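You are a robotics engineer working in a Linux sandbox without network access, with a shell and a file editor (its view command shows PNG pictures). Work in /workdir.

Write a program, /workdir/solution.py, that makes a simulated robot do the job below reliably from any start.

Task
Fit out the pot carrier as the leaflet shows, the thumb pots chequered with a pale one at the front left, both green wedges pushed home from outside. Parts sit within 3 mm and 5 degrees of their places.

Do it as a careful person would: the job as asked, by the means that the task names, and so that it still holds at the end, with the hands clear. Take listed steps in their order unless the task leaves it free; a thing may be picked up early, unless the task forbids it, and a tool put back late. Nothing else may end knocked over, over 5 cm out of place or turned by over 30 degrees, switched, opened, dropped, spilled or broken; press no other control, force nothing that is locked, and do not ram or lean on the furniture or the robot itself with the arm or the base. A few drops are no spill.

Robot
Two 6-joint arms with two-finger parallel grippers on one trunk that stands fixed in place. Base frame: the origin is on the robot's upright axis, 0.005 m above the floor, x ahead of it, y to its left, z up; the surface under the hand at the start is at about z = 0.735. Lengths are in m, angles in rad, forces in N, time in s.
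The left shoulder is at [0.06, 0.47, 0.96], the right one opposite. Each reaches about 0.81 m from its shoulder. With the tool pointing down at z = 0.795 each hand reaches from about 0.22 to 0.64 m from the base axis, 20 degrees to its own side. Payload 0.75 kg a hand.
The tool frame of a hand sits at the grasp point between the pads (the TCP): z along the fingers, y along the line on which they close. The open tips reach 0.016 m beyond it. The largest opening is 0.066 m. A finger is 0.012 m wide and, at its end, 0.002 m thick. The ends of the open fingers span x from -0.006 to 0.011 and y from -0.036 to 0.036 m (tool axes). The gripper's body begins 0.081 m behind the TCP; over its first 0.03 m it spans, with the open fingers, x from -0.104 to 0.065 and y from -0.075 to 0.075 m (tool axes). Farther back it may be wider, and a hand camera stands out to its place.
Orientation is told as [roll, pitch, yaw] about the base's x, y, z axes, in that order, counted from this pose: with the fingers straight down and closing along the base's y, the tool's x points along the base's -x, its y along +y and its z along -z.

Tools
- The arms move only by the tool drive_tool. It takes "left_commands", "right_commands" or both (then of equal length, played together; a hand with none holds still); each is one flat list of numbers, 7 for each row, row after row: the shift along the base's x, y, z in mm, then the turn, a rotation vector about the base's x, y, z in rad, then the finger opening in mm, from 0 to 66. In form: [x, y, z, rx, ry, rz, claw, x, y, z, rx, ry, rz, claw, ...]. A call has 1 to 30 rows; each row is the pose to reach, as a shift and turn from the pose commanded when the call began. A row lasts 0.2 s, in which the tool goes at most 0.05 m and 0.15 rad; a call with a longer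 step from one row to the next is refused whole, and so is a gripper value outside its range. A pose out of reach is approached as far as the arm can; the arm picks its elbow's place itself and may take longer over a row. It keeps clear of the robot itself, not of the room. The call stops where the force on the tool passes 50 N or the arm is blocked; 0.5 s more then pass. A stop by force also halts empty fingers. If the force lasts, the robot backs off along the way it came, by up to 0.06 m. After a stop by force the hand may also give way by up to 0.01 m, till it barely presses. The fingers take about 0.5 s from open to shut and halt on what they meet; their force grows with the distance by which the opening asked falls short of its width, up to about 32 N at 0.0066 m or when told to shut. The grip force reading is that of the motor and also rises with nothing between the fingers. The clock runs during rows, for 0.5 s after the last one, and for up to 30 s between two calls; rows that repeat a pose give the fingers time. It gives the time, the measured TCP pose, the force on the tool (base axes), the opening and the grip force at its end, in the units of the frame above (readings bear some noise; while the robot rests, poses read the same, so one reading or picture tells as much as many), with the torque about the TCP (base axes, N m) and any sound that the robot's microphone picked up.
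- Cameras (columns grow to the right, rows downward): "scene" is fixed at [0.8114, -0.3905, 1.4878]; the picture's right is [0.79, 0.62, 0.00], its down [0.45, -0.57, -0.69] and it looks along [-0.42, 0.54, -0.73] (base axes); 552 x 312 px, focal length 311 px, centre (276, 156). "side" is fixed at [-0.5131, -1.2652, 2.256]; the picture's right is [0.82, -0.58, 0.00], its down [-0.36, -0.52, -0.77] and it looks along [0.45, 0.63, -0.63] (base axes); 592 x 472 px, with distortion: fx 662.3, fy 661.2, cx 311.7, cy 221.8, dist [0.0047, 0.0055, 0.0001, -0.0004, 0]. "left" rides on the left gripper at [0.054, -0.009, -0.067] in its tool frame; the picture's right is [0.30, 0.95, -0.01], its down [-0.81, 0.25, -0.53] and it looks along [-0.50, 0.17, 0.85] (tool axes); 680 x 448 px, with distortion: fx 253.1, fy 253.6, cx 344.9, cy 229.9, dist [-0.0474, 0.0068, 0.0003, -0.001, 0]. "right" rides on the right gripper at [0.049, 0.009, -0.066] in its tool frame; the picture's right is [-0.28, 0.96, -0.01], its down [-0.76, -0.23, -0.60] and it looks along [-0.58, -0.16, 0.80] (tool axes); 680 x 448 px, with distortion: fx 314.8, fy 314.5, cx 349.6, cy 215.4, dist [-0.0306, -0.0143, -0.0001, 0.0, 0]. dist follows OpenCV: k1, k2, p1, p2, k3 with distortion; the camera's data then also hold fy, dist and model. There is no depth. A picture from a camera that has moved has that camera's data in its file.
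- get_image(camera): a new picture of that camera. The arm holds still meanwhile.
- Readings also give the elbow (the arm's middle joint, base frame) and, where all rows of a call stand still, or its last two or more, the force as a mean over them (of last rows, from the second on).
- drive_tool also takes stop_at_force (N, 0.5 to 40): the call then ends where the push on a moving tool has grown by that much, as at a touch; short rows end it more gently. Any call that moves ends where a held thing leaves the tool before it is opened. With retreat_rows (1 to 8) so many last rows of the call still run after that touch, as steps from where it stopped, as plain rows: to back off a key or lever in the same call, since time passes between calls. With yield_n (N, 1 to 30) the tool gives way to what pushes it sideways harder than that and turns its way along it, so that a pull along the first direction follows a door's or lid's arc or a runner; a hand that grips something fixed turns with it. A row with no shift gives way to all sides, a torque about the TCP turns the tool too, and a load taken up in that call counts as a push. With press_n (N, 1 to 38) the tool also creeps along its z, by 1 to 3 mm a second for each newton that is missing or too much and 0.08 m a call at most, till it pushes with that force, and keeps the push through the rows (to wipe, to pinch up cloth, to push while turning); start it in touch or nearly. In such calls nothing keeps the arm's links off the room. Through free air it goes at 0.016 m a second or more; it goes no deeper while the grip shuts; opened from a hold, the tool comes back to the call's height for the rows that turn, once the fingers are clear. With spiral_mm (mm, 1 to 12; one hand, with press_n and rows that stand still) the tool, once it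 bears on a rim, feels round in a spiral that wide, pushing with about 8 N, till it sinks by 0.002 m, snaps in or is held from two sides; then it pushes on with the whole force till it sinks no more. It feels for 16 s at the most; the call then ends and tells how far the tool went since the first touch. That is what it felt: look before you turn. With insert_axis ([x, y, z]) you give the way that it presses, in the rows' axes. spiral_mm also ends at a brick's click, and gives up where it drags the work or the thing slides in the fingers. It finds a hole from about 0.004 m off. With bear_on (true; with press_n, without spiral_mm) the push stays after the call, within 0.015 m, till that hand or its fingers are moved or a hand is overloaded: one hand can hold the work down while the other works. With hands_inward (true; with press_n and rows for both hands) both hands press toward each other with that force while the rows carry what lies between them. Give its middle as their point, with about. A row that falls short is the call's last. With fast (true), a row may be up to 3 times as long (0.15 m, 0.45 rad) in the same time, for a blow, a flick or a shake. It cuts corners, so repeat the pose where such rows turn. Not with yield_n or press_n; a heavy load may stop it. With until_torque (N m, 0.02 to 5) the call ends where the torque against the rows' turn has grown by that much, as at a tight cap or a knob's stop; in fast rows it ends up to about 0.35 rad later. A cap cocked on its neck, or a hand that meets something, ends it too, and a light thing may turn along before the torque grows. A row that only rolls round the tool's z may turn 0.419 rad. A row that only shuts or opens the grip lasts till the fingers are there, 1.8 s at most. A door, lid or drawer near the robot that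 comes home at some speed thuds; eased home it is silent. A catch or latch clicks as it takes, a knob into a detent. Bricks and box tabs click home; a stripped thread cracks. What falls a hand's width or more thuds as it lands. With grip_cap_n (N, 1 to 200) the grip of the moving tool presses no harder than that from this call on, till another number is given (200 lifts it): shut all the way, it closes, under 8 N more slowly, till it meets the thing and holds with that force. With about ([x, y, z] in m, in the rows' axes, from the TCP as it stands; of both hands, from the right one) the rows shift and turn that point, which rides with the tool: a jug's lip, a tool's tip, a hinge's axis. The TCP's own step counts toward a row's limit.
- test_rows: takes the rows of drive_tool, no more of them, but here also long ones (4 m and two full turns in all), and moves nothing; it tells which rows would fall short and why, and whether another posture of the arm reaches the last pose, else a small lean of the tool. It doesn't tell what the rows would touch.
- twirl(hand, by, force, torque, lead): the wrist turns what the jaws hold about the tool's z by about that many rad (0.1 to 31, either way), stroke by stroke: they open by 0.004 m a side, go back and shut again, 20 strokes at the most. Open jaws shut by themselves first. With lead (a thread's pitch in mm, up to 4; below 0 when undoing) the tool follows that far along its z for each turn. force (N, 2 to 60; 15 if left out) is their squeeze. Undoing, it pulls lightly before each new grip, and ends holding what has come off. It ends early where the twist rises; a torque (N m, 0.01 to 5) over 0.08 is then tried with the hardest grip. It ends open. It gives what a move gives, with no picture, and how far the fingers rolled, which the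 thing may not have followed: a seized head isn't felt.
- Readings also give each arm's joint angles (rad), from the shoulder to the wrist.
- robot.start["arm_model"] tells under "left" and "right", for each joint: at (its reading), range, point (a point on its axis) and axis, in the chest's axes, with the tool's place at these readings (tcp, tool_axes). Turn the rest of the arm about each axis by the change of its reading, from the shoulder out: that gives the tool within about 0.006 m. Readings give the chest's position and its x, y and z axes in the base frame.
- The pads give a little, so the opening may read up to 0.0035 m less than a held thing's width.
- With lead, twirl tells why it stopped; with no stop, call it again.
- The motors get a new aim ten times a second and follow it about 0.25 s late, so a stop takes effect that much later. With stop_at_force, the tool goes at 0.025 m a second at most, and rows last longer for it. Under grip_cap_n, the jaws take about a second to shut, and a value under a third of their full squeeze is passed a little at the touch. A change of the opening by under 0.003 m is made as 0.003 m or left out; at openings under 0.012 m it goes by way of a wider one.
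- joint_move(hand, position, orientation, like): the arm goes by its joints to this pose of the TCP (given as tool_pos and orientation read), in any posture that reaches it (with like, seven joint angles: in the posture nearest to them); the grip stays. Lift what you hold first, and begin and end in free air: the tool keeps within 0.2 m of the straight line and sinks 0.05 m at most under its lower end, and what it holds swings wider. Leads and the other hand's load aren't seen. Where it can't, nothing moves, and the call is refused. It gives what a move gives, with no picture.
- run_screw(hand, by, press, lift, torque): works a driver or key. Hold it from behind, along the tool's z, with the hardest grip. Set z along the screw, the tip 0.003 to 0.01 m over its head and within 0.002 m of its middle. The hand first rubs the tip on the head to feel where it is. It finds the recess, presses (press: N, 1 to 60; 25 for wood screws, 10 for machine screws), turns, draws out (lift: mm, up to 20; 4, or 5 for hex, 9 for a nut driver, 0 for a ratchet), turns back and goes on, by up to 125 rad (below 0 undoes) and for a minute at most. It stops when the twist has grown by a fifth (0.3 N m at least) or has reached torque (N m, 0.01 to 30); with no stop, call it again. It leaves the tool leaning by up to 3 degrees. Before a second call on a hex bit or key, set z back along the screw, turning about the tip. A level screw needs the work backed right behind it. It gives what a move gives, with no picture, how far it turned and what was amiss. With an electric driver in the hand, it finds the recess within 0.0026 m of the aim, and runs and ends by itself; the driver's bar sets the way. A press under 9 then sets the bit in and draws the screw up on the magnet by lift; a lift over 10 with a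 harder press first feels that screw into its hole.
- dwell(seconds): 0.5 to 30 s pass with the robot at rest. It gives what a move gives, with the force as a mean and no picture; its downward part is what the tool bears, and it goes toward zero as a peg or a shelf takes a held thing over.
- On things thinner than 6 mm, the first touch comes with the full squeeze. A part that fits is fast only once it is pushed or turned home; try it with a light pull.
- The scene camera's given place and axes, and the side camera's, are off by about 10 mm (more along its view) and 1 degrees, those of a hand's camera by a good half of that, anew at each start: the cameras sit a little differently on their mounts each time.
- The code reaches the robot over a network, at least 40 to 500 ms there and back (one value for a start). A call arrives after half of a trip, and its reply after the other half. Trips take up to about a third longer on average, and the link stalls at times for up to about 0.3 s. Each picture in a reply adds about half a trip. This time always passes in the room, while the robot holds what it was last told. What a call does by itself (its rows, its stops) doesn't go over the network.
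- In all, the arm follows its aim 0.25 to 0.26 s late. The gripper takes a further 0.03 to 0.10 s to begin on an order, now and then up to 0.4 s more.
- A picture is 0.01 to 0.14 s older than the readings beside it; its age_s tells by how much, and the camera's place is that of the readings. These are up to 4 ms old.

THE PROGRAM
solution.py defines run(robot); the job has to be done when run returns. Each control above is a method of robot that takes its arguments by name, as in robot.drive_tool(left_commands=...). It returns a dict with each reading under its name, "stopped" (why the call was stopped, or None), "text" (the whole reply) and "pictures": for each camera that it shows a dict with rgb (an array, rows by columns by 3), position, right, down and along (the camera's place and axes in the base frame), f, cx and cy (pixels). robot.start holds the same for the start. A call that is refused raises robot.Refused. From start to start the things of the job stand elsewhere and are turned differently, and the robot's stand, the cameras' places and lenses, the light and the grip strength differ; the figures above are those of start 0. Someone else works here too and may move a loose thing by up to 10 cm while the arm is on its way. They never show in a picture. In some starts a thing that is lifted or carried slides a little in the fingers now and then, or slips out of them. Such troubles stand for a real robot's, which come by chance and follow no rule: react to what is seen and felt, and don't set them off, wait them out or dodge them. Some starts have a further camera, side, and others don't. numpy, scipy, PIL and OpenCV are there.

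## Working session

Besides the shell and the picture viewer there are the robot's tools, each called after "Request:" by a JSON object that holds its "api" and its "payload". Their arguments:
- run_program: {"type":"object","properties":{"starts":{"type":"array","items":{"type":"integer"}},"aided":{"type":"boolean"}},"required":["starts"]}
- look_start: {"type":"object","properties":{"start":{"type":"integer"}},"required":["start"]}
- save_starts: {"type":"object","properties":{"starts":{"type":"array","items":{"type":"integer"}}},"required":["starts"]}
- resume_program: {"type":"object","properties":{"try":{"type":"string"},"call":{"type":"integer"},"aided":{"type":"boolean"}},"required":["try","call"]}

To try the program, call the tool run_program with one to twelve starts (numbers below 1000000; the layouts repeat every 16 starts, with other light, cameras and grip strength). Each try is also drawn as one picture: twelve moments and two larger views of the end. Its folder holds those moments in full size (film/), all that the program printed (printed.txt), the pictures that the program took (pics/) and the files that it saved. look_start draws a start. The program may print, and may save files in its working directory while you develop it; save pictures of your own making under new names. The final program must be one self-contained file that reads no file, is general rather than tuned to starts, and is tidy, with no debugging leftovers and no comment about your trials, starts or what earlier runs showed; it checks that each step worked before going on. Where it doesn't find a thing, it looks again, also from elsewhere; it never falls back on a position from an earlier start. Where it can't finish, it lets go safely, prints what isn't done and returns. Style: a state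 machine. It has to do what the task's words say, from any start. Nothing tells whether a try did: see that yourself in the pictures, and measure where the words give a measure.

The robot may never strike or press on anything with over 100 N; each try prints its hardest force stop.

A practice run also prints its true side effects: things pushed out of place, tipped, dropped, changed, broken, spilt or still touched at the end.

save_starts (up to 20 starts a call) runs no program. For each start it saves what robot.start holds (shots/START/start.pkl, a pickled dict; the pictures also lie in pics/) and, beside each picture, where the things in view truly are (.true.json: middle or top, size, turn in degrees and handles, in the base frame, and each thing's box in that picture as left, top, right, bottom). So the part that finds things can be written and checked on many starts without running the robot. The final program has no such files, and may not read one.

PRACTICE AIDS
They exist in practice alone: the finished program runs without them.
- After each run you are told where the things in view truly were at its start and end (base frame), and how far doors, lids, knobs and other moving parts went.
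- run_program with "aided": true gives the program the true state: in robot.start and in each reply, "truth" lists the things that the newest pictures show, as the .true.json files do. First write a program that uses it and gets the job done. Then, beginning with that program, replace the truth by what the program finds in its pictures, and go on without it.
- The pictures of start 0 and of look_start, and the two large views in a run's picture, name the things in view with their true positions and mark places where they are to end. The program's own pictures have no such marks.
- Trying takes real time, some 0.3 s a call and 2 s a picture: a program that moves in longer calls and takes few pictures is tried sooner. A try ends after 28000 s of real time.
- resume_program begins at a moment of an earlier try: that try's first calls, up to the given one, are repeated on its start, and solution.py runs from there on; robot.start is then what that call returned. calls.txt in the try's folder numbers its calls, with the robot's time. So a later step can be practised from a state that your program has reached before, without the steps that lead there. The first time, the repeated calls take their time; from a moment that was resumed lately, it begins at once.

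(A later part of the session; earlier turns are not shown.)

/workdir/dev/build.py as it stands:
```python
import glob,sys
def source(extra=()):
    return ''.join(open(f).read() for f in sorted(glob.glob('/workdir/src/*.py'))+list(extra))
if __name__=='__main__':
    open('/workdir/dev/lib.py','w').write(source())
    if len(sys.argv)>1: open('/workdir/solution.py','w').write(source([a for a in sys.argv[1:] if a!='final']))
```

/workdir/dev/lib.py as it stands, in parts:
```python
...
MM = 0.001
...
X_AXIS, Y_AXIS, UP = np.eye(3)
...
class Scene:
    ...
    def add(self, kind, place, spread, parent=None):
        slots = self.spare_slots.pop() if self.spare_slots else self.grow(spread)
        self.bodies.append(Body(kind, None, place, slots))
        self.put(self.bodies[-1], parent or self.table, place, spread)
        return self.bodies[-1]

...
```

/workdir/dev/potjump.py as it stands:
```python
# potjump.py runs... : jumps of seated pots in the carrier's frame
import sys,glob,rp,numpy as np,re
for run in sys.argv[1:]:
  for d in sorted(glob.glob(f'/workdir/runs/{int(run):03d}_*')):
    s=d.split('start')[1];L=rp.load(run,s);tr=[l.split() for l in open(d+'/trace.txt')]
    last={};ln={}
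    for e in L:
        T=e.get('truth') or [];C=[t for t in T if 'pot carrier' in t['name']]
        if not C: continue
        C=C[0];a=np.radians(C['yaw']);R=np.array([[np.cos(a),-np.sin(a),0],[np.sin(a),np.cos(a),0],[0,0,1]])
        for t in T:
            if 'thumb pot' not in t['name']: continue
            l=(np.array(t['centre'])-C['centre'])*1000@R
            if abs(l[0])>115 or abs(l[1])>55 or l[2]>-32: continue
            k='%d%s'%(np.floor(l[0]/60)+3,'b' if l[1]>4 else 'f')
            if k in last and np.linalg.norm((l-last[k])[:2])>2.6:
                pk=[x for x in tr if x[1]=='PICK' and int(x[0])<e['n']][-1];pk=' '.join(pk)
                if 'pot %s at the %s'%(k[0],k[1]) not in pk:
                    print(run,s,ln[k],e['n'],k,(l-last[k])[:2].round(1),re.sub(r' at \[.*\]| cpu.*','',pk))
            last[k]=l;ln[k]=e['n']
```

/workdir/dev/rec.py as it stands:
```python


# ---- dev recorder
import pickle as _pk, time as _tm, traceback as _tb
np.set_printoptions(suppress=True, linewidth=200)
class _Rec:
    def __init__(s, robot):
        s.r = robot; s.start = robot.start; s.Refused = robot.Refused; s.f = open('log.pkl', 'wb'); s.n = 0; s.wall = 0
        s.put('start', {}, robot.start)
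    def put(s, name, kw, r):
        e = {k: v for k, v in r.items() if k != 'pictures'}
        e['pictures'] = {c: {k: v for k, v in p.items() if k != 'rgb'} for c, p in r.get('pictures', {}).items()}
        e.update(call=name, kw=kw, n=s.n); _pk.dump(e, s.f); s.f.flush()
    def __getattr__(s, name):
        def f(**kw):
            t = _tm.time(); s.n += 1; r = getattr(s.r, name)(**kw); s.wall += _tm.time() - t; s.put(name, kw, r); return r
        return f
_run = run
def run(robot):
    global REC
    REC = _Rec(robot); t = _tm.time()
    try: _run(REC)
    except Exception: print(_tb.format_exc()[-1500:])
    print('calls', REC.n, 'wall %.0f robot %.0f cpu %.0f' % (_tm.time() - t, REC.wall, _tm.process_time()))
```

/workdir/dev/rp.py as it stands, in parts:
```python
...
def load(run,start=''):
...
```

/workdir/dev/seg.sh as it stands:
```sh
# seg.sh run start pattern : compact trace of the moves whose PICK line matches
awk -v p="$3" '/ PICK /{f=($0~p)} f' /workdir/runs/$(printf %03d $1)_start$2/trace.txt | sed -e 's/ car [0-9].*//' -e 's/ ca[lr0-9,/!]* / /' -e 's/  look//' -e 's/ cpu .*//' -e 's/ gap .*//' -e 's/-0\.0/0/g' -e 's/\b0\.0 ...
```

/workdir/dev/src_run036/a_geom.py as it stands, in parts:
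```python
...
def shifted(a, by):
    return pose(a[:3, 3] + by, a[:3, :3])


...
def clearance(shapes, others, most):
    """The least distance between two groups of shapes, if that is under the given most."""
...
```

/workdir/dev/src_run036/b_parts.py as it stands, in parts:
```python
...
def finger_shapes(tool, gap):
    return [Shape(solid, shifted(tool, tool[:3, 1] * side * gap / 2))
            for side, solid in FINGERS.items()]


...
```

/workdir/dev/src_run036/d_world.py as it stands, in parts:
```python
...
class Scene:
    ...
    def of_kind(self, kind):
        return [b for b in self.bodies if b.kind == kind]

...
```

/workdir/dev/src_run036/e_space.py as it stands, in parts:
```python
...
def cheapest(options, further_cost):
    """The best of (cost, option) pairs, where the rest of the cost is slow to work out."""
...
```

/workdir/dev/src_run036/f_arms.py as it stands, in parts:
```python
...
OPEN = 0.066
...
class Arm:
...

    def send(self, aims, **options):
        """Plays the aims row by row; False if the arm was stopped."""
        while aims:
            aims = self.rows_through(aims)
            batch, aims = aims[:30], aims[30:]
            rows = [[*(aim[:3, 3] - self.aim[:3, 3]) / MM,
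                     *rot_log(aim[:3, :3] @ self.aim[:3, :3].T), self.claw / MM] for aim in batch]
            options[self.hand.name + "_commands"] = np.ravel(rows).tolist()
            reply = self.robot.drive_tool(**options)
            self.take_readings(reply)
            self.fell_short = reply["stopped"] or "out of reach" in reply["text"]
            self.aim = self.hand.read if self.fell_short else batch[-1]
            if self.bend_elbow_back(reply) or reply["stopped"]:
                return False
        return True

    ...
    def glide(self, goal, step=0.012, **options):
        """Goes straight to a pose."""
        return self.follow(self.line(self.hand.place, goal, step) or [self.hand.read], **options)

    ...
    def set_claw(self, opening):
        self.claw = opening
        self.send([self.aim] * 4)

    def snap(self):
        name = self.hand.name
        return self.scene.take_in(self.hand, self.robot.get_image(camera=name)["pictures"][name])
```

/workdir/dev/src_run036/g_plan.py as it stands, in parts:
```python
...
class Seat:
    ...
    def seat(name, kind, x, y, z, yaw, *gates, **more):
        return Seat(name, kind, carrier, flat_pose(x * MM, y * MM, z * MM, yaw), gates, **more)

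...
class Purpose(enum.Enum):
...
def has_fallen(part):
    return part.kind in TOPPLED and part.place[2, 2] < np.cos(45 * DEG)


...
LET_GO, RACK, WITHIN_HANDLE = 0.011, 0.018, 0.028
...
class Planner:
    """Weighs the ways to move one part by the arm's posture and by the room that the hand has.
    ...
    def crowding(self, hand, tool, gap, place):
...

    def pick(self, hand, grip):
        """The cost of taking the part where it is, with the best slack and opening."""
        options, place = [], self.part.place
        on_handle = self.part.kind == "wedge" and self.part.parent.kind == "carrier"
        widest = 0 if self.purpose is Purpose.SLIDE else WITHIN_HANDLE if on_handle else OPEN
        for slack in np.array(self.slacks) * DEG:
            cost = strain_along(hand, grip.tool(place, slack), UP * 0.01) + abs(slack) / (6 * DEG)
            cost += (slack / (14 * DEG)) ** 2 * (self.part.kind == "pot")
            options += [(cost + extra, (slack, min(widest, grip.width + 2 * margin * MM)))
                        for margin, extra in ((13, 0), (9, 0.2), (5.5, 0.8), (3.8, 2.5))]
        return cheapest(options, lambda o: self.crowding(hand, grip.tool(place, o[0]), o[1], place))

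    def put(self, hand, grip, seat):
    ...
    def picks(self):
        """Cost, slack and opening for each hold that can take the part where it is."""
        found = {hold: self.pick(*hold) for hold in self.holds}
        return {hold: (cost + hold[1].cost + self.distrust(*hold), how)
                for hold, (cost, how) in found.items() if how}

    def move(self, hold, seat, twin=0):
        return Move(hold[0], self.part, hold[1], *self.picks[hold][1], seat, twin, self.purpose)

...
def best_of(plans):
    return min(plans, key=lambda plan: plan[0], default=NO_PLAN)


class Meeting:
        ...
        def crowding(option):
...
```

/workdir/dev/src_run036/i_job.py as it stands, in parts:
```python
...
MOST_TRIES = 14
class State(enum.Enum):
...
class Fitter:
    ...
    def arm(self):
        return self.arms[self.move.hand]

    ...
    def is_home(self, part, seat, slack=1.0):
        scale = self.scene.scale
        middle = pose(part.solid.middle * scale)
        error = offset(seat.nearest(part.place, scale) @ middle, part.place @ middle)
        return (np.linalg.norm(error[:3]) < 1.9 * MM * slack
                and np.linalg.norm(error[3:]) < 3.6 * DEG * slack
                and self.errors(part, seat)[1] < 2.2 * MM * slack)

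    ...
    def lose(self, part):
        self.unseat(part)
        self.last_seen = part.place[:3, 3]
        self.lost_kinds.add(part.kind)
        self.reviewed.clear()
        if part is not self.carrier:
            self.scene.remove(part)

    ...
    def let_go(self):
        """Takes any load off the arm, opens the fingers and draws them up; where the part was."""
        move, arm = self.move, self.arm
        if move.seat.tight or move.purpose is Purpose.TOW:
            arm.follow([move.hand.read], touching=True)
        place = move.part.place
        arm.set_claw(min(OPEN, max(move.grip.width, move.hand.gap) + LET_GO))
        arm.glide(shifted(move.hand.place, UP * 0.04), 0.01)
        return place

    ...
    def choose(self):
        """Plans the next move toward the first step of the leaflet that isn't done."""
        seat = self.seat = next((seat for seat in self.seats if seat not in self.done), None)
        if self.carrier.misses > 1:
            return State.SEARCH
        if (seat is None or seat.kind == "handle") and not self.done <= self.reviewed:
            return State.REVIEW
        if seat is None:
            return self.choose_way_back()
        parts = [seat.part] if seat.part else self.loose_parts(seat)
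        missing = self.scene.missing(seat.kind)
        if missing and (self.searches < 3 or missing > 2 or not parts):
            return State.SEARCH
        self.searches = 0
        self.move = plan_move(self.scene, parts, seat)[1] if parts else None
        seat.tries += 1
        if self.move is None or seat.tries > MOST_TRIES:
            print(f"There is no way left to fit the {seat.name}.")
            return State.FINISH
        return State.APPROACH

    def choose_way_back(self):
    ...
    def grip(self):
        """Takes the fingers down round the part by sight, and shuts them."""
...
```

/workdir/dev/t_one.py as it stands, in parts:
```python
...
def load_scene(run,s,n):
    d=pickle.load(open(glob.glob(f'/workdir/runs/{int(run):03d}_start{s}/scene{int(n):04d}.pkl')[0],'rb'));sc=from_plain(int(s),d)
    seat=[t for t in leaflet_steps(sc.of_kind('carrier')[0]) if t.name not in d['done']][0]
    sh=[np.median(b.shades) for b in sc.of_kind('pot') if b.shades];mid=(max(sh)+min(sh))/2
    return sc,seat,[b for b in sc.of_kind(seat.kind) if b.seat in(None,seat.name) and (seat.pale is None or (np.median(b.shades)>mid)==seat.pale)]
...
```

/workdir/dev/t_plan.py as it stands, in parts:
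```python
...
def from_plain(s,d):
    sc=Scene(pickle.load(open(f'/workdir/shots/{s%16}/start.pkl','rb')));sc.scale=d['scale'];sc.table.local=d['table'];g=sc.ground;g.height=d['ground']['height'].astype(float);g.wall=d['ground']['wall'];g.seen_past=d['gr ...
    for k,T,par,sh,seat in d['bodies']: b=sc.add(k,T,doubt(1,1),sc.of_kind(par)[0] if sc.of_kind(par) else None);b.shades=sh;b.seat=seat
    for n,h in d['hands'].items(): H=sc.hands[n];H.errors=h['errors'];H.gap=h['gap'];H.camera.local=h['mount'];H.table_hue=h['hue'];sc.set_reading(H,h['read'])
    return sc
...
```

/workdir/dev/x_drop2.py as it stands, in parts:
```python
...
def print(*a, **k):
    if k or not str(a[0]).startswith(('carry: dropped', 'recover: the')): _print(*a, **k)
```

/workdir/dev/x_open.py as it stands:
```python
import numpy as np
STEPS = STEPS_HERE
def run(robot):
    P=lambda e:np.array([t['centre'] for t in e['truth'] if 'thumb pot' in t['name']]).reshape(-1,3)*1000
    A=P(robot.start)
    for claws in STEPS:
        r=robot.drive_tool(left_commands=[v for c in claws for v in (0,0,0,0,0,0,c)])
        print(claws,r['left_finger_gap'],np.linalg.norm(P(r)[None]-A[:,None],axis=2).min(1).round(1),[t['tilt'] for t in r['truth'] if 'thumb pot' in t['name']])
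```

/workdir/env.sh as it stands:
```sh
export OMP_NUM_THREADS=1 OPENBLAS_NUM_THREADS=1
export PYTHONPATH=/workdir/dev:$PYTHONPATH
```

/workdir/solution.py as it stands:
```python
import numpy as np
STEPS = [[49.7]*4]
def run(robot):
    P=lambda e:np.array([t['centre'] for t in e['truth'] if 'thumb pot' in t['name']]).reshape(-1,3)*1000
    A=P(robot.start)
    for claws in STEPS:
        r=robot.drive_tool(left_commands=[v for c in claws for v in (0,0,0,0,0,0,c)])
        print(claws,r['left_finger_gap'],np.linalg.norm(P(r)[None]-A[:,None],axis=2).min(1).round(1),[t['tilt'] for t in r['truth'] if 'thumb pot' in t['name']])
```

Request:
{"api": "resume_program", "payload": {"try": "026_start109", "call": 717, "aided": true}}

```text
start 109: the program ran to its end; ended at 1158 s after 1 calls; force stops 0; side effects: the hand isn't clear of thumb pot; picture: runs/037_start109/film.png
truly, at the start (base frame, m): pot carrier middle [0.442, 0.177, 0.823], turned -90.0 degrees; long divider middle [0.44, 0.575, 0.761], turned 8.0 degrees; black sign middle [0.273, 0.483, 0.777], turned -94.0 degrees; short divider middle [0.287, 0.319, 0.761], turned -98.0 degrees; short divider middle [0.577, 0.341, 0.761], turned 107.0 degrees; short divider middle [0.443, 0.538, 0.765], turned -4.0 degrees; pale thumb pot middle [0.326, -0.1, 0.78], turned -6.0 degrees; dark thumb pot middle [0.265, -0.158, 0.78], turned -100.0 degrees; dark thumb pot middle [0.286, -0.044, 0.78], turned -75.0 degrees; pale thumb pot middle [0.356, -0.017, 0.78], turned -100.0 degrees; pale thumb pot middle [0.441, -0.055, 0.78], turned 15.0 degrees; dark thumb pot middle [0.569, 0.013, 0.78], turned -118.0 degrees; dark thumb pot middle [0.54, -0.133, 0.78], turned -80.0 degrees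; pale thumb pot middle [0.515, -0.065, 0.78], turned -78.0 degrees; carrier handle middle [0.328, 0.212, 0.752], turned -93.0 degrees; locking wedge middle [0.269, 0.219, 0.751], turned -120.0 degrees
truly, at the end (base frame, m): pot carrier middle [0.439, 0.174, 0.823], turned -89.0 degrees; long divider middle [0.444, 0.174, 0.769], turned 91.0 degrees; black sign middle [0.375, 0.173, 0.781], turned -89.0 degrees; short divider middle [0.443, 0.234, 0.769], turned 1.0 degrees; short divider middle [0.444, 0.174, 0.769], turned -179.0 degrees; short divider middle [0.444, 0.113, 0.769], turned -179.0 degrees; pale thumb pot middle [0.413, 0.264, 0.787], turned 91.0 degrees; dark thumb pot middle [0.265, -0.158, 0.78], turned -100.0 degrees; dark thumb pot middle [0.471, 0.265, 0.787], turned 91.0 degrees; pale thumb pot middle [0.475, 0.084, 0.787], turned -89.0 degrees; pale thumb pot middle [0.472, 0.198, 0.787], turned -94.0 degrees; dark thumb pot middle [0.569, 0.013, 0.78], turned -118.0 degrees; dark thumb pot middle [0.54, -0.133, 0.78], turned -80.0 degrees; pale thumb pot middle [0.413, 0.144, 0.787], turned 91.0 degrees; carrier handle middle [0.328, 0.212, 0.752], turned -93.0 degrees; locking wedge middle [0.269, 0.219, 0.751], turned -120.0 degrees
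[49.7, 49.7, 49.7, 49.7] 0.0498 [0.  0.  1.4 0.  6.1 0.  0.  0. ] [0, 0, 0, 0, 0, 0, 0, 0]
```

```bash
cd /workdir && sed 's/STEPS_HERE/[[33.5,36.8,40,43.2,46.4,49.7]]/' dev/x_open.py > solution.py
```

```text
(no output)
```

Request:
{"api": "resume_program", "payload": {"try": "026_start109", "call": 717, "aided": true}}

```text
start 109: the program ran to its end; ended at 1159 s after 1 calls; force stops 0; side effects: the hand isn't clear of thumb pot; picture: runs/038_start109/film.png
truly, at the start (base frame, m): pot carrier middle [0.442, 0.177, 0.823], turned -90.0 degrees; long divider middle [0.44, 0.575, 0.761], turned 8.0 degrees; black sign middle [0.273, 0.483, 0.777], turned -94.0 degrees; short divider middle [0.287, 0.319, 0.761], turned -98.0 degrees; short divider middle [0.577, 0.341, 0.761], turned 107.0 degrees; short divider middle [0.443, 0.538, 0.765], turned -4.0 degrees; pale thumb pot middle [0.326, -0.1, 0.78], turned -6.0 degrees; dark thumb pot middle [0.265, -0.158, 0.78], turned -100.0 degrees; dark thumb pot middle [0.286, -0.044, 0.78], turned -75.0 degrees; pale thumb pot middle [0.356, -0.017, 0.78], turned -100.0 degrees; pale thumb pot middle [0.441, -0.055, 0.78], turned 15.0 degrees; dark thumb pot middle [0.569, 0.013, 0.78], turned -118.0 degrees; dark thumb pot middle [0.54, -0.133, 0.78], turned -80.0 degrees; pale thumb pot middle [0.515, -0.065, 0.78], turned -78.0 degrees; carrier handle middle [0.328, 0.212, 0.752], turned -93.0 degrees; locking wedge middle [0.269, 0.219, 0.751], turned -120.0 degrees
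truly, at the end (base frame, m): pot carrier middle [0.439, 0.174, 0.823], turned -89.0 degrees; long divider middle [0.444, 0.174, 0.769], turned 91.0 degrees; black sign middle [0.375, 0.173, 0.781], turned -89.0 degrees; short divider middle [0.443, 0.234, 0.769], turned 1.0 degrees; short divider middle [0.444, 0.174, 0.769], turned -179.0 degrees; short divider middle [0.444, 0.113, 0.769], turned -179.0 degrees; pale thumb pot middle [0.413, 0.264, 0.787], turned 91.0 degrees; dark thumb pot middle [0.265, -0.158, 0.78], turned -100.0 degrees; dark thumb pot middle [0.471, 0.265, 0.787], turned 91.0 degrees; pale thumb pot middle [0.475, 0.084, 0.787], turned -89.0 degrees; pale thumb pot middle [0.474, 0.202, 0.787], turned -92.0 degrees; dark thumb pot middle [0.569, 0.013, 0.78], turned -118.0 degrees; dark thumb pot middle [0.54, -0.133, 0.78], turned -80.0 degrees; pale thumb pot middle [0.413, 0.144, 0.787], turned 91.0 degrees; carrier handle middle [0.328, 0.212, 0.752], turned -93.0 degrees; locking wedge middle [0.269, 0.219, 0.751], turned -120.0 degrees
[33.5, 36.8, 40, 43.2, 46.4, 49.7] 0.0493 [0.  0.  1.4 0.  2.2 0.  0.  0. ] [0, 0, 0, 0, 0, 0, 0, 0]
```

```bash
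cd /workdir && . env.sh && grep -n -A16 "^def clearance" src/*.py | cut -d- -f3- | head -24; python3 - <<'EOF'
def sub(p,old,new):
    s=open(p).read();assert s.count(old)==1,(p,old);open(p,'w').write(s.replace(old,new))
sub('src/f_arms.py','''    def send(self, aims, **options):
        """Plays the aims row by row; False if the arm was stopped."""
''','''    def send(self, aims, first_claws=(), **options):
        """Plays the aims row by row; False if the arm was stopped."""
        claws = itertools.chain(first_claws, itertools.repeat(self.claw))
''')
sub('src/f_arms.py','self.claw / MM] for aim in batch]','next(claws) / MM] for aim in batch]')
sub('src/f_arms.py','''    def snap(self):
''','''    def ease_open(self, opening):
        """Opens the fingers by small steps, so that they flick nothing away."""
        self.claw = opening
        self.send([self.aim] * 6, opening - np.array([9.6, 6.4, 3.2]) * MM)

    def snap(self):
''')
sub('src/i_job.py','''        """Takes any load off the arm, opens the fingers and draws them up; where the part was."""
''','''        """Takes any load off the arm, opens the fingers and draws them up; where the part was.

        Pots stand close together, so there the fingers open fully only on their way up.
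        """
''')
sub('src/i_job.py','''        place = move.part.place
        arm.set_claw(min(OPEN, max(move.grip.width, move.hand.gap) + LET_GO))
        arm.glide(shifted(move.hand.place, UP * 0.04), 0.01)
''','''        place, width = move.part.place, max(move.grip.width, move.hand.gap)
        if move.part.kind == "pot" and move.seat.parent is self.carrier:
            arm.ease_open(min(OPEN, width + 0.006))
        else:
            arm.set_claw(min(OPEN, width + LET_GO))
        at_first, arm.claw = arm.claw, min(OPEN, width + LET_GO)
        arm.glide(shifted(move.hand.place, UP * 0.04), 0.01, first_claws=[at_first] * 2)
''')
sub('src/i_job.py','''        seat.tries += 1
        if self.move is None or seat.tries > MOST_TRIES:
            print(f"There is no way left to fit the {seat.name}.")
            return State.FINISH
        return State.APPROACH
''','''        seat.tries += 1 if self.move else 5
        if self.move is None or seat.tries > MOST_TRIES:
            return self.choose_without_move(seat, parts)
        return State.APPROACH

    def choose_without_move(self, seat, parts):
        """Leaves a part that only just sits right; others may be misjudged and are sought anew."""
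        if seat.part and self.is_home(seat.part, seat, 1.35):
            self.done.add(seat)
        elif seat.tries > MOST_TRIES:
            print(f"There is no way left to fit the {seat.name}.")
            return State.FINISH
        else:
            for part in parts:
                self.lose(part)
        return State.CHOOSE
''')
sub('src/g_plan.py','''        return cheapest(options, lambda o: self.crowding(hand, grip.tool(place, o[0]), o[1], place))
''','''
        def further_cost(option):
            tool, opening = grip.tool(place, option[0]), option[1]
            cost = self.crowding(hand, tool, opening, place)
            return cost if cost < np.inf and self.can_shut(tool, opening, grip.width) else np.inf

        return cheapest(options, further_cost)
''')
sub('src/g_plan.py','''    def pick(self, hand, grip):
''','''    def can_shut(self, tool, opening, width):
        """Whether the fingers would meet nothing else on their way to the part."""
        return all(clearance(finger_shapes(tool, gap), self.others, 0.002) > 0
                   for gap in np.arange(width + 0.003, opening - 0.003, 0.01))

    def pick(self, hand, grip):
''')
EOF
python3 dev/build.py; cat dev/t_one.py; cat dev/all_plan.sh; ls scenes | head -3; ls runs/030_start121 | head -20 | tr '\n' ' '
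```

```text
src/a_geom.py:217:def clearance(shapes, others, most):
    """The least distance between two groups of shapes, if that is under the given most."""
    for a, b in itertools.product(shapes, others):
        apart = a.middle - b.middle
        if apart @ apart > (a.radius + b.radius + most) ** 2:
            continue
        for one, other in ((a, b), (b, a)):
            low, high = other.solid.low - max(most, 0), other.solid.high + max(most, 0)
            middle = other.own(one.middle)
            if (np.maximum(low - middle, middle - high) > one.radius / other.scale).any():
                break
            points = other.own(one.outline())
            points = points[((points > low) & (points < high)).all(1)]
            if len(points):
                most = min(most, -other.solid.depth(points).max() * other.scale)
    return most

# t_one.py run start n : plan the next move from a dumped scene
from t_plan import *
def load_scene(run,s,n):
    d=pickle.load(open(glob.glob(f'/workdir/runs/{int(run):03d}_start{s}/scene{int(n):04d}.pkl')[0],'rb'));sc=from_plain(int(s),d)
    seat=[t for t in leaflet_steps(sc.of_kind('carrier')[0]) if t.name not in d['done']][0]
    sh=[np.median(b.shades) for b in sc.of_kind('pot') if b.shades];mid=(max(sh)+min(sh))/2
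    return sc,seat,[b for b in sc.of_kind(seat.kind) if b.seat in(None,seat.name) and (seat.pale is None or (np.median(b.shades)>mid)==seat.pale)]
if __name__=='__main__':
  sc,seat,parts=load_scene(*sys.argv[1:4])
  for k in range(3):
    t=time.time();c,m=plan_move(sc,parts,seat);print(seat.name,round(c,1),'%.1fs'%(time.time()-t))
    if not m: break
    T=m.seat.places(sc.scale)[m.twin];print(' ',m.part.kind,m.hand.name,m.seat.name,m.purpose,(m.grip.point/MM).round(),m.grip.local[:3,2].round(2),(offset(m.part.place,T)*1000).round())
    if m.seat is seat: break
    m.part.local=inv(m.part.parent.place)@T
python3 t_plan.py 0 1 2 3 4 5 6 7 > /tmp/a.txt 2>&1 & python3 t_plan.py 8 9 10 11 12 13 14 15 > /tmp/b.txt 2>&1; wait; cat /tmp/a.txt /tmp/b.txt
scene1.pkl
scene10.pkl
scene11.pkl
calls.txt film film.png log.pkl pics printed.txt scene0022.pkl scene0065.pkl scene0122.pkl scene0196.pkl scene0241.pkl scene0280.pkl scene0314.pkl scene0337.pkl scene0371.pkl scene0398.pkl scene0427.pkl scene0443.pkl scene0466.pkl scene0491.pkl 
```

```bash
cd /workdir/dev && . ../env.sh && cat > t_shut.py <<'EOF'
from t_one import *
import collections
cs=Planner.can_shut;n=collections.Counter()
for d in sorted(glob.glob('/workdir/runs/%03d_start*'%int(sys.argv[1])))[:int(sys.argv[2])]:
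    s=d.split('start')[-1]
    for f in sorted(glob.glob(d+'/scene*.pkl')):
        sc=from_plain(int(s),pickle.load(open(f,'rb')))
        try: parts=load_scene(sys.argv[1],s,f[-8:-4])[2][:1] if sys.argv[1]=='30' else []
        except Exception: continue
        if parts: sc=load_scene(sys.argv[1],s,f[-8:-4]);parts=sc[2][:1];seat=sc[1];sc=sc[0];parts+= (sc.of_kind('pot')+sc.of_kind('sign')) if seat.kind=='handle' else []
        for p in parts+[b for b in sc.bodies if has_fallen(b)]:
            r=[]
            for fn in (lambda *a:True,cs):
                Planner.can_shut=fn;P=Planner(sc,p,purpose=Purpose.HAND_OVER if has_fallen(p) else Purpose.CARRY);P.holds=P.holds[::2];r.append((len(P.picks),round(best_of(P.picks.values())[0],1)))
            n[p.kind]+=1
            if r[1][1]>r[0][1]+.3: print(s,f[-8:-4],p.kind,p.parent.kind,r,flush=True)
print(n)
EOF
timeout 560 python3 t_shut.py 30 4 > /tmp/a.txt 2>&1 & timeout 560 python3 t_shut.py 34 6 > /tmp/b.txt 2>&1; wait; cat /tmp/a.txt /tmp/b.txt
```

```text
116 0297 sign carrier [(29, np.float64(1.1)), (29, np.float64(3.8))]
Counter({'pot': 133, 'short divider': 19, 'wedge': 16, 'sign': 13, 'handle': 8, 'long divider': 5})
145 0927 short divider table [(2, np.float64(4.1)), (0, inf)]
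145 0949 short divider table [(2, np.float64(4.2)), (0, inf)]
Counter({'short divider': 55, 'sign': 31, 'pot': 23, 'long divider': 11})
```

```bash
cd /workdir && . env.sh && python3 dev/build.py dev/hooks.py dev/rec.py
```

```text
(no output)
```

Request:
{"api": "run_program", "payload": {"starts": [144,146,148,149,150,153,157,159], "aided": true}}

```text
start 144: the program ran to its end; ended at 1528 s after 767 calls; force stops 0; side effects: none; picture: runs/039_start144/film.png
truly, at the start (base frame, m): pot carrier middle [0.472, 0.152, 0.812], turned -90.0 degrees; long divider middle [0.451, 0.384, 0.754], turned 1.0 degrees; black sign middle [0.284, 0.447, 0.766], turned -89.0 degrees; short divider middle [0.332, 0.482, 0.75], turned 118.0 degrees; short divider middle [0.634, 0.538, 0.75], turned -79.0 degrees; short divider middle [0.595, 0.262, 0.75], turned -81.0 degrees; pale thumb pot middle [0.291, -0.017, 0.769], turned -68.0 degrees; dark thumb pot middle [0.57, -0.071, 0.769], turned -164.0 degrees; dark thumb pot middle [0.403, -0.127, 0.769], turned -84.0 degrees; pale thumb pot middle [0.407, -0.048, 0.769], turned -67.0 degrees; pale thumb pot middle [0.475, -0.122, 0.769], turned -89.0 degrees; dark thumb pot middle [0.474, -0.028, 0.769], turned -89.0 degrees; dark thumb pot middle [0.61, -0.156, 0.769], turned -42.0 degrees; pale thumb pot middle [0.318, -0.135, 0.769], turned 77.0 degrees; carrier handle middle [0.359, 0.172, 0.741], turned -86.0 degrees; locking wedge middle [0.291, 0.239, 0.739], turned -98.0 degrees
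truly, at the end (base frame, m): pot carrier middle [0.468, 0.152, 0.812], turned -89.0 degrees; long divider middle [0.472, 0.152, 0.758], turned -89.0 degrees; black sign middle [0.404, 0.151, 0.77], turned -89.0 degrees; short divider middle [0.472, 0.152, 0.758], turned 1.0 degrees; short divider middle [0.473, 0.091, 0.758], turned -179.0 degrees; short divider middle [0.472, 0.212, 0.758], turned 1.0 degrees; pale thumb pot middle [0.442, 0.242, 0.776], turned 91.0 degrees; dark thumb pot middle [0.504, 0.121, 0.776], turned -90.0 degrees; dark thumb pot middle [0.502, 0.243, 0.776], turned 90.0 degrees; pale thumb pot middle [0.442, 0.121, 0.776], turned -90.0 degrees; pale thumb pot middle [0.503, 0.059, 0.776], turned -90.0 degrees; dark thumb pot middle [0.442, 0.181, 0.776], turned -90.0 degrees; dark thumb pot middle [0.443, 0.06, 0.776], turned -90.0 degrees; pale thumb pot middle [0.502, 0.183, 0.776], turned -90.0 degrees; carrier handle middle [0.359, 0.172, 0.741], turned -86.0 degrees; locking wedge middle [0.291, 0.239, 0.739], turned -98.0 degrees
There is no way left to fit the sign.
Not done: sign, handle, left wedge, right wedge
calls 767 wall 1698 robot 1369 cpu 277

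start 146: the program ran to its end; ended at 1822 s after 1000 calls; force stops 0; side effects: none; picture: runs/039_start146/film.png
truly, at the start (base frame, m): pot carrier middle [0.471, 0.221, 0.825], turned -118.0 degrees; long divider middle [0.45, 0.425, 0.767], turned -7.0 degrees; black sign middle [0.294, 0.512, 0.78], turned -97.0 degrees; short divider middle [0.393, 0.476, 0.766], turned 176.0 degrees; short divider middle [0.615, 0.488, 0.763], turned -145.0 degrees; short divider middle [0.381, 0.587, 0.763], turned 114.0 degrees; pale thumb pot middle [0.554, -0.124, 0.782], turned -104.0 degrees; dark thumb pot middle [0.244, -0.094, 0.782], turned -140.0 degrees; dark thumb pot middle [0.347, -0.032, 0.782], turned -96.0 degrees; pale thumb pot middle [0.327, -0.11, 0.782], turned 168.0 degrees; pale thumb pot middle [0.409, -0.037, 0.782], turned -98.0 degrees; dark thumb pot middle [0.351, 0.036, 0.782], turned -110.0 degrees; dark thumb pot middle [0.246, 0.006, 0.782], turned -74.0 degrees; pale thumb pot middle [0.517, 0.051, 0.782], turned -83.0 degrees; carrier handle middle [0.325, 0.226, 0.754], turned -99.0 degrees; locking wedge middle [0.267, 0.285, 0.753], turned -94.0 degrees
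truly, at the end (base frame, m): pot carrier middle [0.462, 0.239, 0.825], turned -114.0 degrees; long divider middle [0.467, 0.237, 0.771], turned 66.0 degrees; black sign middle [0.404, 0.264, 0.784], turned 66.0 degrees; short divider middle [0.491, 0.293, 0.771], turned 156.0 degrees; short divider middle [0.466, 0.237, 0.771], turned 156.0 degrees; short divider middle [0.442, 0.181, 0.771], turned 156.0 degrees; pale thumb pot middle [0.458, 0.14, 0.79], turned -113.0 degrees; dark thumb pot middle [0.483, 0.195, 0.79], turned -113.0 degrees; dark thumb pot middle [0.533, 0.307, 0.79], turned 67.0 degrees; pale thumb pot middle [0.507, 0.253, 0.79], turned -113.0 degrees; pale thumb pot middle [0.477, 0.332, 0.79], turned 67.0 degrees; dark thumb pot middle [0.401, 0.163, 0.79], turned 66.0 degrees; dark thumb pot middle [0.452, 0.276, 0.79], turned 67.0 degrees; pale thumb pot middle [0.426, 0.22, 0.79], turned 67.0 degrees; carrier handle middle [0.467, 0.238, 0.877], turned 66.0 degrees; locking wedge middle [0.52, 0.358, 0.887], turned -112.0 degrees
grip: the wedge has moved
approach: the wedge is no longer where it was
grip: the fingers don't get round the wedge
grip: the fingers don't get round the wedge
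grip: the fingers don't get round the wedge
grip: the fingers don't get round the wedge
grip: the fingers don't get round the wedge
grip: the fingers don't get round the wedge
grip: the fingers don't get round the wedge
grip: the fingers don't get round the wedge
grip: the fingers don't get round the wedge
The pot carrier is fitted out.
calls 1000 wall 2140 robot 1860 cpu 243

start 148: the program ran to its end; ended at 1885 s after 1087 calls; force stops 0; side effects: none; picture: runs/039_start148/film.png
truly, at the start (base frame, m): pot carrier middle [0.551, 0.156, 0.814], turned -109.0 degrees; long divider middle [0.582, 0.557, 0.754], turned 178.0 degrees; black sign middle [0.372, 0.46, 0.77], turned -94.0 degrees; short divider middle [0.53, 0.319, 0.754], turned -156.0 degrees; short divider middle [0.622, 0.376, 0.756], turned -3.0 degrees; short divider middle [0.429, 0.521, 0.754], turned 129.0 degrees; pale thumb pot middle [0.612, -0.134, 0.772], turned -80.0 degrees; dark thumb pot middle [0.444, -0.181, 0.772], turned -90.0 degrees; dark thumb pot middle [0.521, -0.075, 0.772], turned -106.0 degrees; pale thumb pot middle [0.461, -0.021, 0.772], turned -70.0 degrees; pale thumb pot middle [0.517, -0.155, 0.772], turned -108.0 degrees; dark thumb pot middle [0.369, -0.021, 0.772], turned -93.0 degrees; dark thumb pot middle [0.438, -0.111, 0.772], turned -77.0 degrees; pale thumb pot middle [0.62, -0.015, 0.772], turned -99.0 degrees; carrier handle middle [0.423, 0.201, 0.745], turned -100.0 degrees; locking wedge middle [0.359, 0.216, 0.744], turned 68.0 degrees
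truly, at the end (base frame, m): pot carrier middle [0.522, 0.169, 0.814], turned -107.0 degrees; long divider middle [0.527, 0.167, 0.762], turned 73.0 degrees; black sign middle [0.463, 0.187, 0.774], turned 73.0 degrees; short divider middle [0.527, 0.167, 0.762], turned 163.0 degrees; short divider middle [0.509, 0.11, 0.762], turned -17.0 degrees; short divider middle [0.544, 0.224, 0.762], turned -17.0 degrees; pale thumb pot middle [0.491, 0.149, 0.78], turned 72.0 degrees; dark thumb pot middle [0.546, 0.129, 0.78], turned -108.0 degrees; dark thumb pot middle [0.471, 0.091, 0.78], turned -107.0 degrees; pale thumb pot middle [0.565, 0.187, 0.78], turned 72.0 degrees; pale thumb pot middle [0.526, 0.261, 0.78], turned 73.0 degrees; dark thumb pot middle [0.581, 0.244, 0.78], turned 73.0 degrees; dark thumb pot middle [0.506, 0.205, 0.78], turned 72.0 degrees; pale thumb pot middle [0.528, 0.074, 0.78], turned -107.0 degrees; carrier handle middle [0.526, 0.168, 0.865], turned -107.0 degrees; locking wedge middle [0.487, 0.045, 0.875], turned 72.0 degrees
The pot carrier is fitted out.
calls 1087 wall 2181 robot 1956 cpu 182

start 149: the program ran to its end; ended at 1356 s after 847 calls; force stops 0; side effects: none; picture: runs/039_start149/film.png
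truly, at the start (base frame, m): pot carrier middle [0.515, 0.149, 0.824], turned -98.0 degrees; long divider middle [0.512, 0.335, 0.765], turned -6.0 degrees; black sign middle [0.355, 0.418, 0.778], turned -96.0 degrees; short divider middle [0.609, 0.156, 0.761], turned -98.0 degrees; short divider middle [0.698, 0.359, 0.761], turned -115.0 degrees; short divider middle [0.546, 0.512, 0.761], turned 166.0 degrees; pale thumb pot middle [0.324, -0.107, 0.78], turned -98.0 degrees; dark thumb pot middle [0.572, -0.104, 0.78], turned -74.0 degrees; dark thumb pot middle [0.388, -0.176, 0.78], turned 62.0 degrees; pale thumb pot middle [0.4, -0.092, 0.78], turned -104.0 degrees; pale thumb pot middle [0.498, -0.059, 0.78], turned -127.0 degrees; dark thumb pot middle [0.504, -0.19, 0.78], turned -83.0 degrees; dark thumb pot middle [0.58, -0.208, 0.78], turned -123.0 degrees; pale thumb pot middle [0.398, -0.268, 0.78], turned -107.0 degrees; carrier handle middle [0.403, 0.132, 0.752], turned -95.0 degrees; locking wedge middle [0.319, 0.183, 0.75], turned -106.0 degrees
truly, at the end (base frame, m): pot carrier middle [0.507, 0.144, 0.824], turned -90.0 degrees; long divider middle [0.512, 0.143, 0.769], turned -91.0 degrees; black sign middle [0.441, 0.143, 0.782], turned -90.0 degrees; short divider middle [0.511, 0.081, 0.769], turned 0.0 degrees; short divider middle [0.512, 0.205, 0.769], turned 180.0 degrees; short divider middle [0.511, 0.143, 0.769], turned 180.0 degrees; pale thumb pot middle [0.481, 0.236, 0.788], turned 89.0 degrees; dark thumb pot middle [0.481, 0.05, 0.788], turned -90.0 degrees; dark thumb pot middle [0.544, 0.236, 0.788], turned -90.0 degrees; pale thumb pot middle [0.542, 0.173, 0.788], turned -90.0 degrees; pale thumb pot middle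 [0.542, 0.05, 0.788], turned 89.0 degrees; dark thumb pot middle [0.481, 0.174, 0.788], turned 90.0 degrees; dark thumb pot middle [0.543, 0.111, 0.788], turned -91.0 degrees; pale thumb pot middle [0.481, 0.112, 0.788], turned 89.0 degrees; carrier handle middle [0.512, 0.144, 0.877], turned 90.0 degrees; locking wedge middle [0.511, 0.01, 0.887], turned 89.0 degrees
The pot carrier is fitted out.
calls 847 wall 1563 robot 1357 cpu 177

start 150: the program ran to its end; ended at 1990 s after 1033 calls; force stops 0; side effects: none; picture: runs/039_start150/film.png
truly, at the start (base frame, m): pot carrier middle [0.563, 0.171, 0.82], turned -71.0 degrees; long divider middle [0.517, 0.353, 0.764], turned 0.0 degrees; black sign middle [0.352, 0.421, 0.776], turned -90.0 degrees; short divider middle [0.517, 0.398, 0.764], turned 0.0 degrees; short divider middle [0.517, 0.443, 0.764], turned 0.0 degrees; short divider middle [0.663, 0.475, 0.76], turned 110.0 degrees; pale thumb pot middle [0.508, -0.21, 0.778], turned -94.0 degrees; dark thumb pot middle [0.365, -0.069, 0.778], turned -102.0 degrees; dark thumb pot middle [0.54, -0.053, 0.778], turned -141.0 degrees; pale thumb pot middle [0.367, -0.156, 0.778], turned -85.0 degrees; pale thumb pot middle [0.432, -0.173, 0.778], turned -71.0 degrees; dark thumb pot middle [0.633, -0.024, 0.778], turned 88.0 degrees; dark thumb pot middle [0.623, -0.209, 0.778], turned -76.0 degrees; pale thumb pot middle [0.453, -0.073, 0.778], turned -86.0 degrees; carrier handle middle [0.402, 0.157, 0.751], turned -98.0 degrees; locking wedge middle [0.33, 0.149, 0.749], turned -118.0 degrees
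truly, at the end (base frame, m): pot carrier middle [0.545, 0.156, 0.82], turned -78.0 degrees; long divider middle [0.55, 0.157, 0.767], turned 102.0 degrees; black sign middle [0.483, 0.143, 0.78], turned -78.0 degrees; short divider middle [0.537, 0.215, 0.767], turned -168.0 degrees; short divider middle [0.549, 0.157, 0.767], turned -168.0 degrees; short divider middle [0.562, 0.099, 0.767], turned -168.0 degrees; pale thumb pot middle [0.598, 0.076, 0.786], turned -77.0 degrees; dark thumb pot middle [0.561, 0.249, 0.786], turned 102.0 degrees; dark thumb pot middle [0.514, 0.179, 0.786], turned -78.0 degrees; pale thumb pot middle [0.572, 0.192, 0.786], turned -78.0 degrees; pale thumb pot middle [0.526, 0.122, 0.786], turned -77.0 degrees; dark thumb pot middle [0.541, 0.064, 0.786], turned 102.0 degrees; dark thumb pot middle [0.584, 0.134, 0.786], turned -77.0 degrees; pale thumb pot middle [0.502, 0.237, 0.786], turned 102.0 degrees; carrier handle middle [0.549, 0.157, 0.87], turned 102.0 degrees; locking wedge middle [0.521, 0.283, 0.88], turned -80.0 degrees
grip: the wedge has moved
approach: the wedge is no longer where it was
The pot carrier is fitted out.
calls 1033 wall 2192 robot 1977 cpu 178

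start 153: the program ran to its end; ended at 1520 s after 935 calls; force stops 0; side effects: none; picture: runs/039_start153/film.png
truly, at the start (base frame, m): pot carrier middle [0.506, 0.103, 0.815], turned -89.0 degrees; long divider middle [0.646, 0.45, 0.756], turned 76.0 degrees; black sign middle [0.346, 0.428, 0.772], turned -95.0 degrees; short divider middle [0.612, 0.252, 0.756], turned -77.0 degrees; short divider middle [0.442, 0.471, 0.756], turned -112.0 degrees; short divider middle [0.524, 0.422, 0.756], turned 94.0 degrees; pale thumb pot middle [0.343, -0.118, 0.774], turned -105.0 degrees; dark thumb pot middle [0.641, -0.016, 0.774], turned -103.0 degrees; dark thumb pot middle [0.414, -0.083, 0.774], turned -118.0 degrees; pale thumb pot middle [0.402, -0.174, 0.774], turned 76.0 degrees; pale thumb pot middle [0.523, -0.07, 0.774], turned 43.0 degrees; dark thumb pot middle [0.51, -0.147, 0.774], turned -85.0 degrees; dark thumb pot middle [0.312, 0.011, 0.774], turned -149.0 degrees; pale thumb pot middle [0.631, -0.136, 0.774], turned -109.0 degrees; carrier handle middle [0.405, 0.149, 0.748], turned 88.0 degrees; locking wedge middle [0.347, 0.279, 0.746], turned 111.0 degrees
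truly, at the end (base frame, m): pot carrier middle [0.503, 0.124, 0.815], turned -89.0 degrees; long divider middle [0.508, 0.123, 0.763], turned -89.0 degrees; black sign middle [0.442, 0.122, 0.775], turned -89.0 degrees; short divider middle [0.507, 0.181, 0.763], turned 1.0 degrees; short divider middle [0.508, 0.123, 0.763], turned 1.0 degrees; short divider middle [0.509, 0.066, 0.763], turned 1.0 degrees; pale thumb pot middle [0.478, 0.209, 0.781], turned 91.0 degrees; dark thumb pot middle [0.48, 0.036, 0.781], turned -89.0 degrees; dark thumb pot middle [0.48, 0.151, 0.781], turned -89.0 degrees; pale thumb pot middle [0.536, 0.152, 0.781], turned -89.0 degrees; pale thumb pot middle [0.537, 0.038, 0.781], turned 91.0 degrees; dark thumb pot middle [0.537, 0.094, 0.781], turned -89.0 degrees; dark thumb pot middle [0.535, 0.211, 0.781], turned 91.0 degrees; pale thumb pot middle [0.479, 0.094, 0.781], turned 91.0 degrees; carrier handle middle [0.507, 0.124, 0.863], turned 91.0 degrees; locking wedge middle [0.51, 0.0, 0.873], turned 91.0 degrees
The pot carrier is fitted out.
calls 935 wall 1784 robot 1556 cpu 183

start 157: the program ran to its end; ended at 1166 s after 747 calls; force stops 0; side effects: none; picture: runs/039_start157/film.png
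truly, at the start (base frame, m): pot carrier middle [0.442, 0.177, 0.823], turned -90.0 degrees; long divider middle [0.44, 0.575, 0.761], turned 8.0 degrees; black sign middle [0.273, 0.483, 0.777], turned -94.0 degrees; short divider middle [0.287, 0.319, 0.761], turned -98.0 degrees; short divider middle [0.577, 0.341, 0.761], turned 107.0 degrees; short divider middle [0.443, 0.538, 0.765], turned -4.0 degrees; pale thumb pot middle [0.326, -0.1, 0.78], turned -6.0 degrees; dark thumb pot middle [0.265, -0.158, 0.78], turned -100.0 degrees; dark thumb pot middle [0.286, -0.044, 0.78], turned -75.0 degrees; pale thumb pot middle [0.356, -0.017, 0.78], turned -100.0 degrees; pale thumb pot middle [0.441, -0.055, 0.78], turned 15.0 degrees; dark thumb pot middle [0.569, 0.013, 0.78], turned -118.0 degrees; dark thumb pot middle [0.54, -0.133, 0.78], turned -80.0 degrees; pale thumb pot middle [0.515, -0.065, 0.78], turned -78.0 degrees; carrier handle middle [0.328, 0.212, 0.752], turned -93.0 degrees; locking wedge middle [0.269, 0.219, 0.751], turned -120.0 degrees
truly, at the end (base frame, m): pot carrier middle [0.439, 0.169, 0.823], turned -89.0 degrees; long divider middle [0.443, 0.169, 0.769], turned 91.0 degrees; black sign middle [0.375, 0.167, 0.781], turned 91.0 degrees; short divider middle [0.443, 0.229, 0.769], turned 1.0 degrees; short divider middle [0.443, 0.169, 0.769], turned -179.0 degrees; short divider middle [0.444, 0.108, 0.769], turned -179.0 degrees; pale thumb pot middle [0.474, 0.199, 0.787], turned 90.0 degrees; dark thumb pot middle [0.412, 0.199, 0.787], turned 91.0 degrees; dark thumb pot middle [0.472, 0.26, 0.787], turned 90.0 degrees; pale thumb pot middle [0.412, 0.259, 0.787], turned 91.0 degrees; pale thumb pot middle [0.414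, 0.137, 0.787], turned 91.0 degrees; dark thumb pot middle [0.415, 0.077, 0.787], turned -89.0 degrees; dark thumb pot middle [0.474, 0.139, 0.787], turned -89.0 degrees; pale thumb pot middle [0.476, 0.077, 0.787], turned -89.0 degrees; carrier handle middle [0.443, 0.168, 0.874], turned -89.0 degrees; locking wedge middle [0.445, 0.038, 0.884], turned 90.0 degrees
The pot carrier is fitted out.
calls 747 wall 1377 robot 1214 cpu 123

start 159: the program ran to its end; ended at 1495 s after 837 calls; force stops 0; side effects: none; picture: runs/039_start159/film.png
truly, at the start (base frame, m): pot carrier middle [0.452, 0.135, 0.816], turned -94.0 degrees; long divider middle [0.574, 0.419, 0.757], turned -110.0 degrees; black sign middle [0.305, 0.464, 0.773], turned -96.0 degrees; short divider middle [0.566, 0.122, 0.757], turned -93.0 degrees; short divider middle [0.266, 0.255, 0.757], turned -100.0 degrees; short divider middle [0.352, 0.571, 0.757], turned 128.0 degrees; pale thumb pot middle [0.261, -0.087, 0.775], turned -114.0 degrees; dark thumb pot middle [0.422, -0.135, 0.775], turned -149.0 degrees; dark thumb pot middle [0.398, -0.075, 0.775], turned -152.0 degrees; pale thumb pot middle [0.336, -0.154, 0.775], turned -95.0 degrees; pale thumb pot middle [0.474, -0.054, 0.775], turned -111.0 degrees; dark thumb pot middle [0.245, 0.005, 0.775], turned -96.0 degrees; dark thumb pot middle [0.533, -0.159, 0.775], turned -87.0 degrees; pale thumb pot middle [0.589, -0.079, 0.775], turned 64.0 degrees; carrier handle middle [0.338, 0.17, 0.749], turned -94.0 degrees; locking wedge middle [0.299, 0.19, 0.747], turned -74.0 degrees
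truly, at the end (base frame, m): pot carrier middle [0.452, 0.131, 0.816], turned -94.0 degrees; long divider middle [0.457, 0.13, 0.764], turned 86.0 degrees; black sign middle [0.391, 0.135, 0.776], turned 86.0 degrees; short divider middle [0.453, 0.072, 0.764], turned -4.0 degrees; short divider middle [0.457, 0.13, 0.764], turned -4.0 degrees; short divider middle [0.461, 0.187, 0.764], turned -4.0 degrees; pale thumb pot middle [0.433, 0.219, 0.782], turned 86.0 degrees; dark thumb pot middle [0.43, 0.161, 0.782], turned -94.0 degrees; dark thumb pot middle [0.423, 0.046, 0.782], turned 86.0 degrees; pale thumb pot middle [0.488, 0.158, 0.782], turned 86.0 degrees; pale thumb pot middle [0.48, 0.043, 0.782], turned -94.0 degrees; dark thumb pot middle [0.491, 0.214, 0.782], turned 86.0 degrees; dark thumb pot middle [0.482, 0.099, 0.782], turned -95.0 degrees; pale thumb pot middle [0.426, 0.104, 0.782], turned -94.0 degrees; carrier handle middle [0.456, 0.131, 0.865], turned -94.0 degrees; locking wedge middle [0.465, 0.255, 0.874], turned -93.0 degrees
grip: the pot has moved
The pot carrier is fitted out.
calls 837 wall 1696 robot 1511 cpu 144
```

```bash
cd /workdir && . env.sh; (cd dev; python3 potrel.py 39; python3 potjump.py 39); c(){ sed -e 's/ car [0-9].*//' -e 's/  look//' -e 's/ cpu .*//' -e 's/ gap .*//' -e 's/-0\.0/0/g' -e 's/\b0\.0\b/0/g' -e 's/\b0\././g'; }; grep -n "PICK sign\|REVIEW" runs/039_start144/trace.txt | c | cut -c1-110; awk '/REVIEW/{f=1} f' runs/039_start144/trace.txt | head -42 | c | cut -c1-150
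```

```text
50 neighbours; room percentiles [30.8 31.5 33.2 34.5 35.6] jumps >1.5: 2 >2.5: 1 own jump mean 0.83 >1.5: 3
[[ 32.2  37.4   3.2   1.   39.  153.  529. ]
 [ 33.2  36.1   2.2   0.   39.  153.  630. ]]
39 146 892 893 4b [-3.6  2.7] 831 PICK right wedge -> right wedge right x -16 tilt 30 slack 28 open 45
39 150 836 837 4f [0.8 2.5] 805 PICK left wedge -> left wedge left x -15 tilt 0 slack 0 open 45
39 150 839 840 4f [-0.8 -2.5] 805 PICK left wedge -> left wedge left x -15 tilt 0 slack 0 open 45
39 150 840 841 4f [0.8 2.5] 805 PICK left wedge -> left wedge left x -15 tilt 0 slack 0 open 45
39 150 851 852 1b [0.9 2.5] 844 PICK right wedge -> table left x -128 tilt 0 slack 0 open 45
141:285 PICK sign -> sign left at [.283 .449 .737] x 0 tilt 20 slack 0 open 30
434:695 REVIEW
695 REVIEW
698  l ca93/420 po96/287 po91/188 po94/209 po92/322 po90/256 po92/244 po78/171 si98/180 po93/306 [-.6 -.5 -.3 | -.4 0 -.3]
700    moved si [ .5  .2 -4.8] [-1.  -.1 -. ]
700  l ca91/420 po93/168 po92/288 po91/249 po89/277 po88/350 po84/207 po89/256 si88/95 po85/232 [-.7 -.4 -.3 | -.3 0 -.4]
700 NOTE closer sign [-.1 .2 -6.0 | -.8 .2 .2]
702    moved si [-.4 -.6  2.8] [-.2 -.1 -.3]
702  l si88/144
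704  l si86/137
704 CHOOSE
704 CHOOSE
704 SEARCH
706  l 
708  l 
710  l 
712  l 
712 CHOOSE
712 SEARCH
715  l 
717  l 
719  l 
721  l 
723  l 
725  l 
728  r 
730  r 
732  r 
734  r 
734 CHOOSE
734 SEARCH
737  l 
739  l 
741  l 
743  l 
745  l 
748  l 
751  r 
753  r 
755  r 
757  r 
757 CHOOSE
757 CHOOSE
757 SEARCH
```

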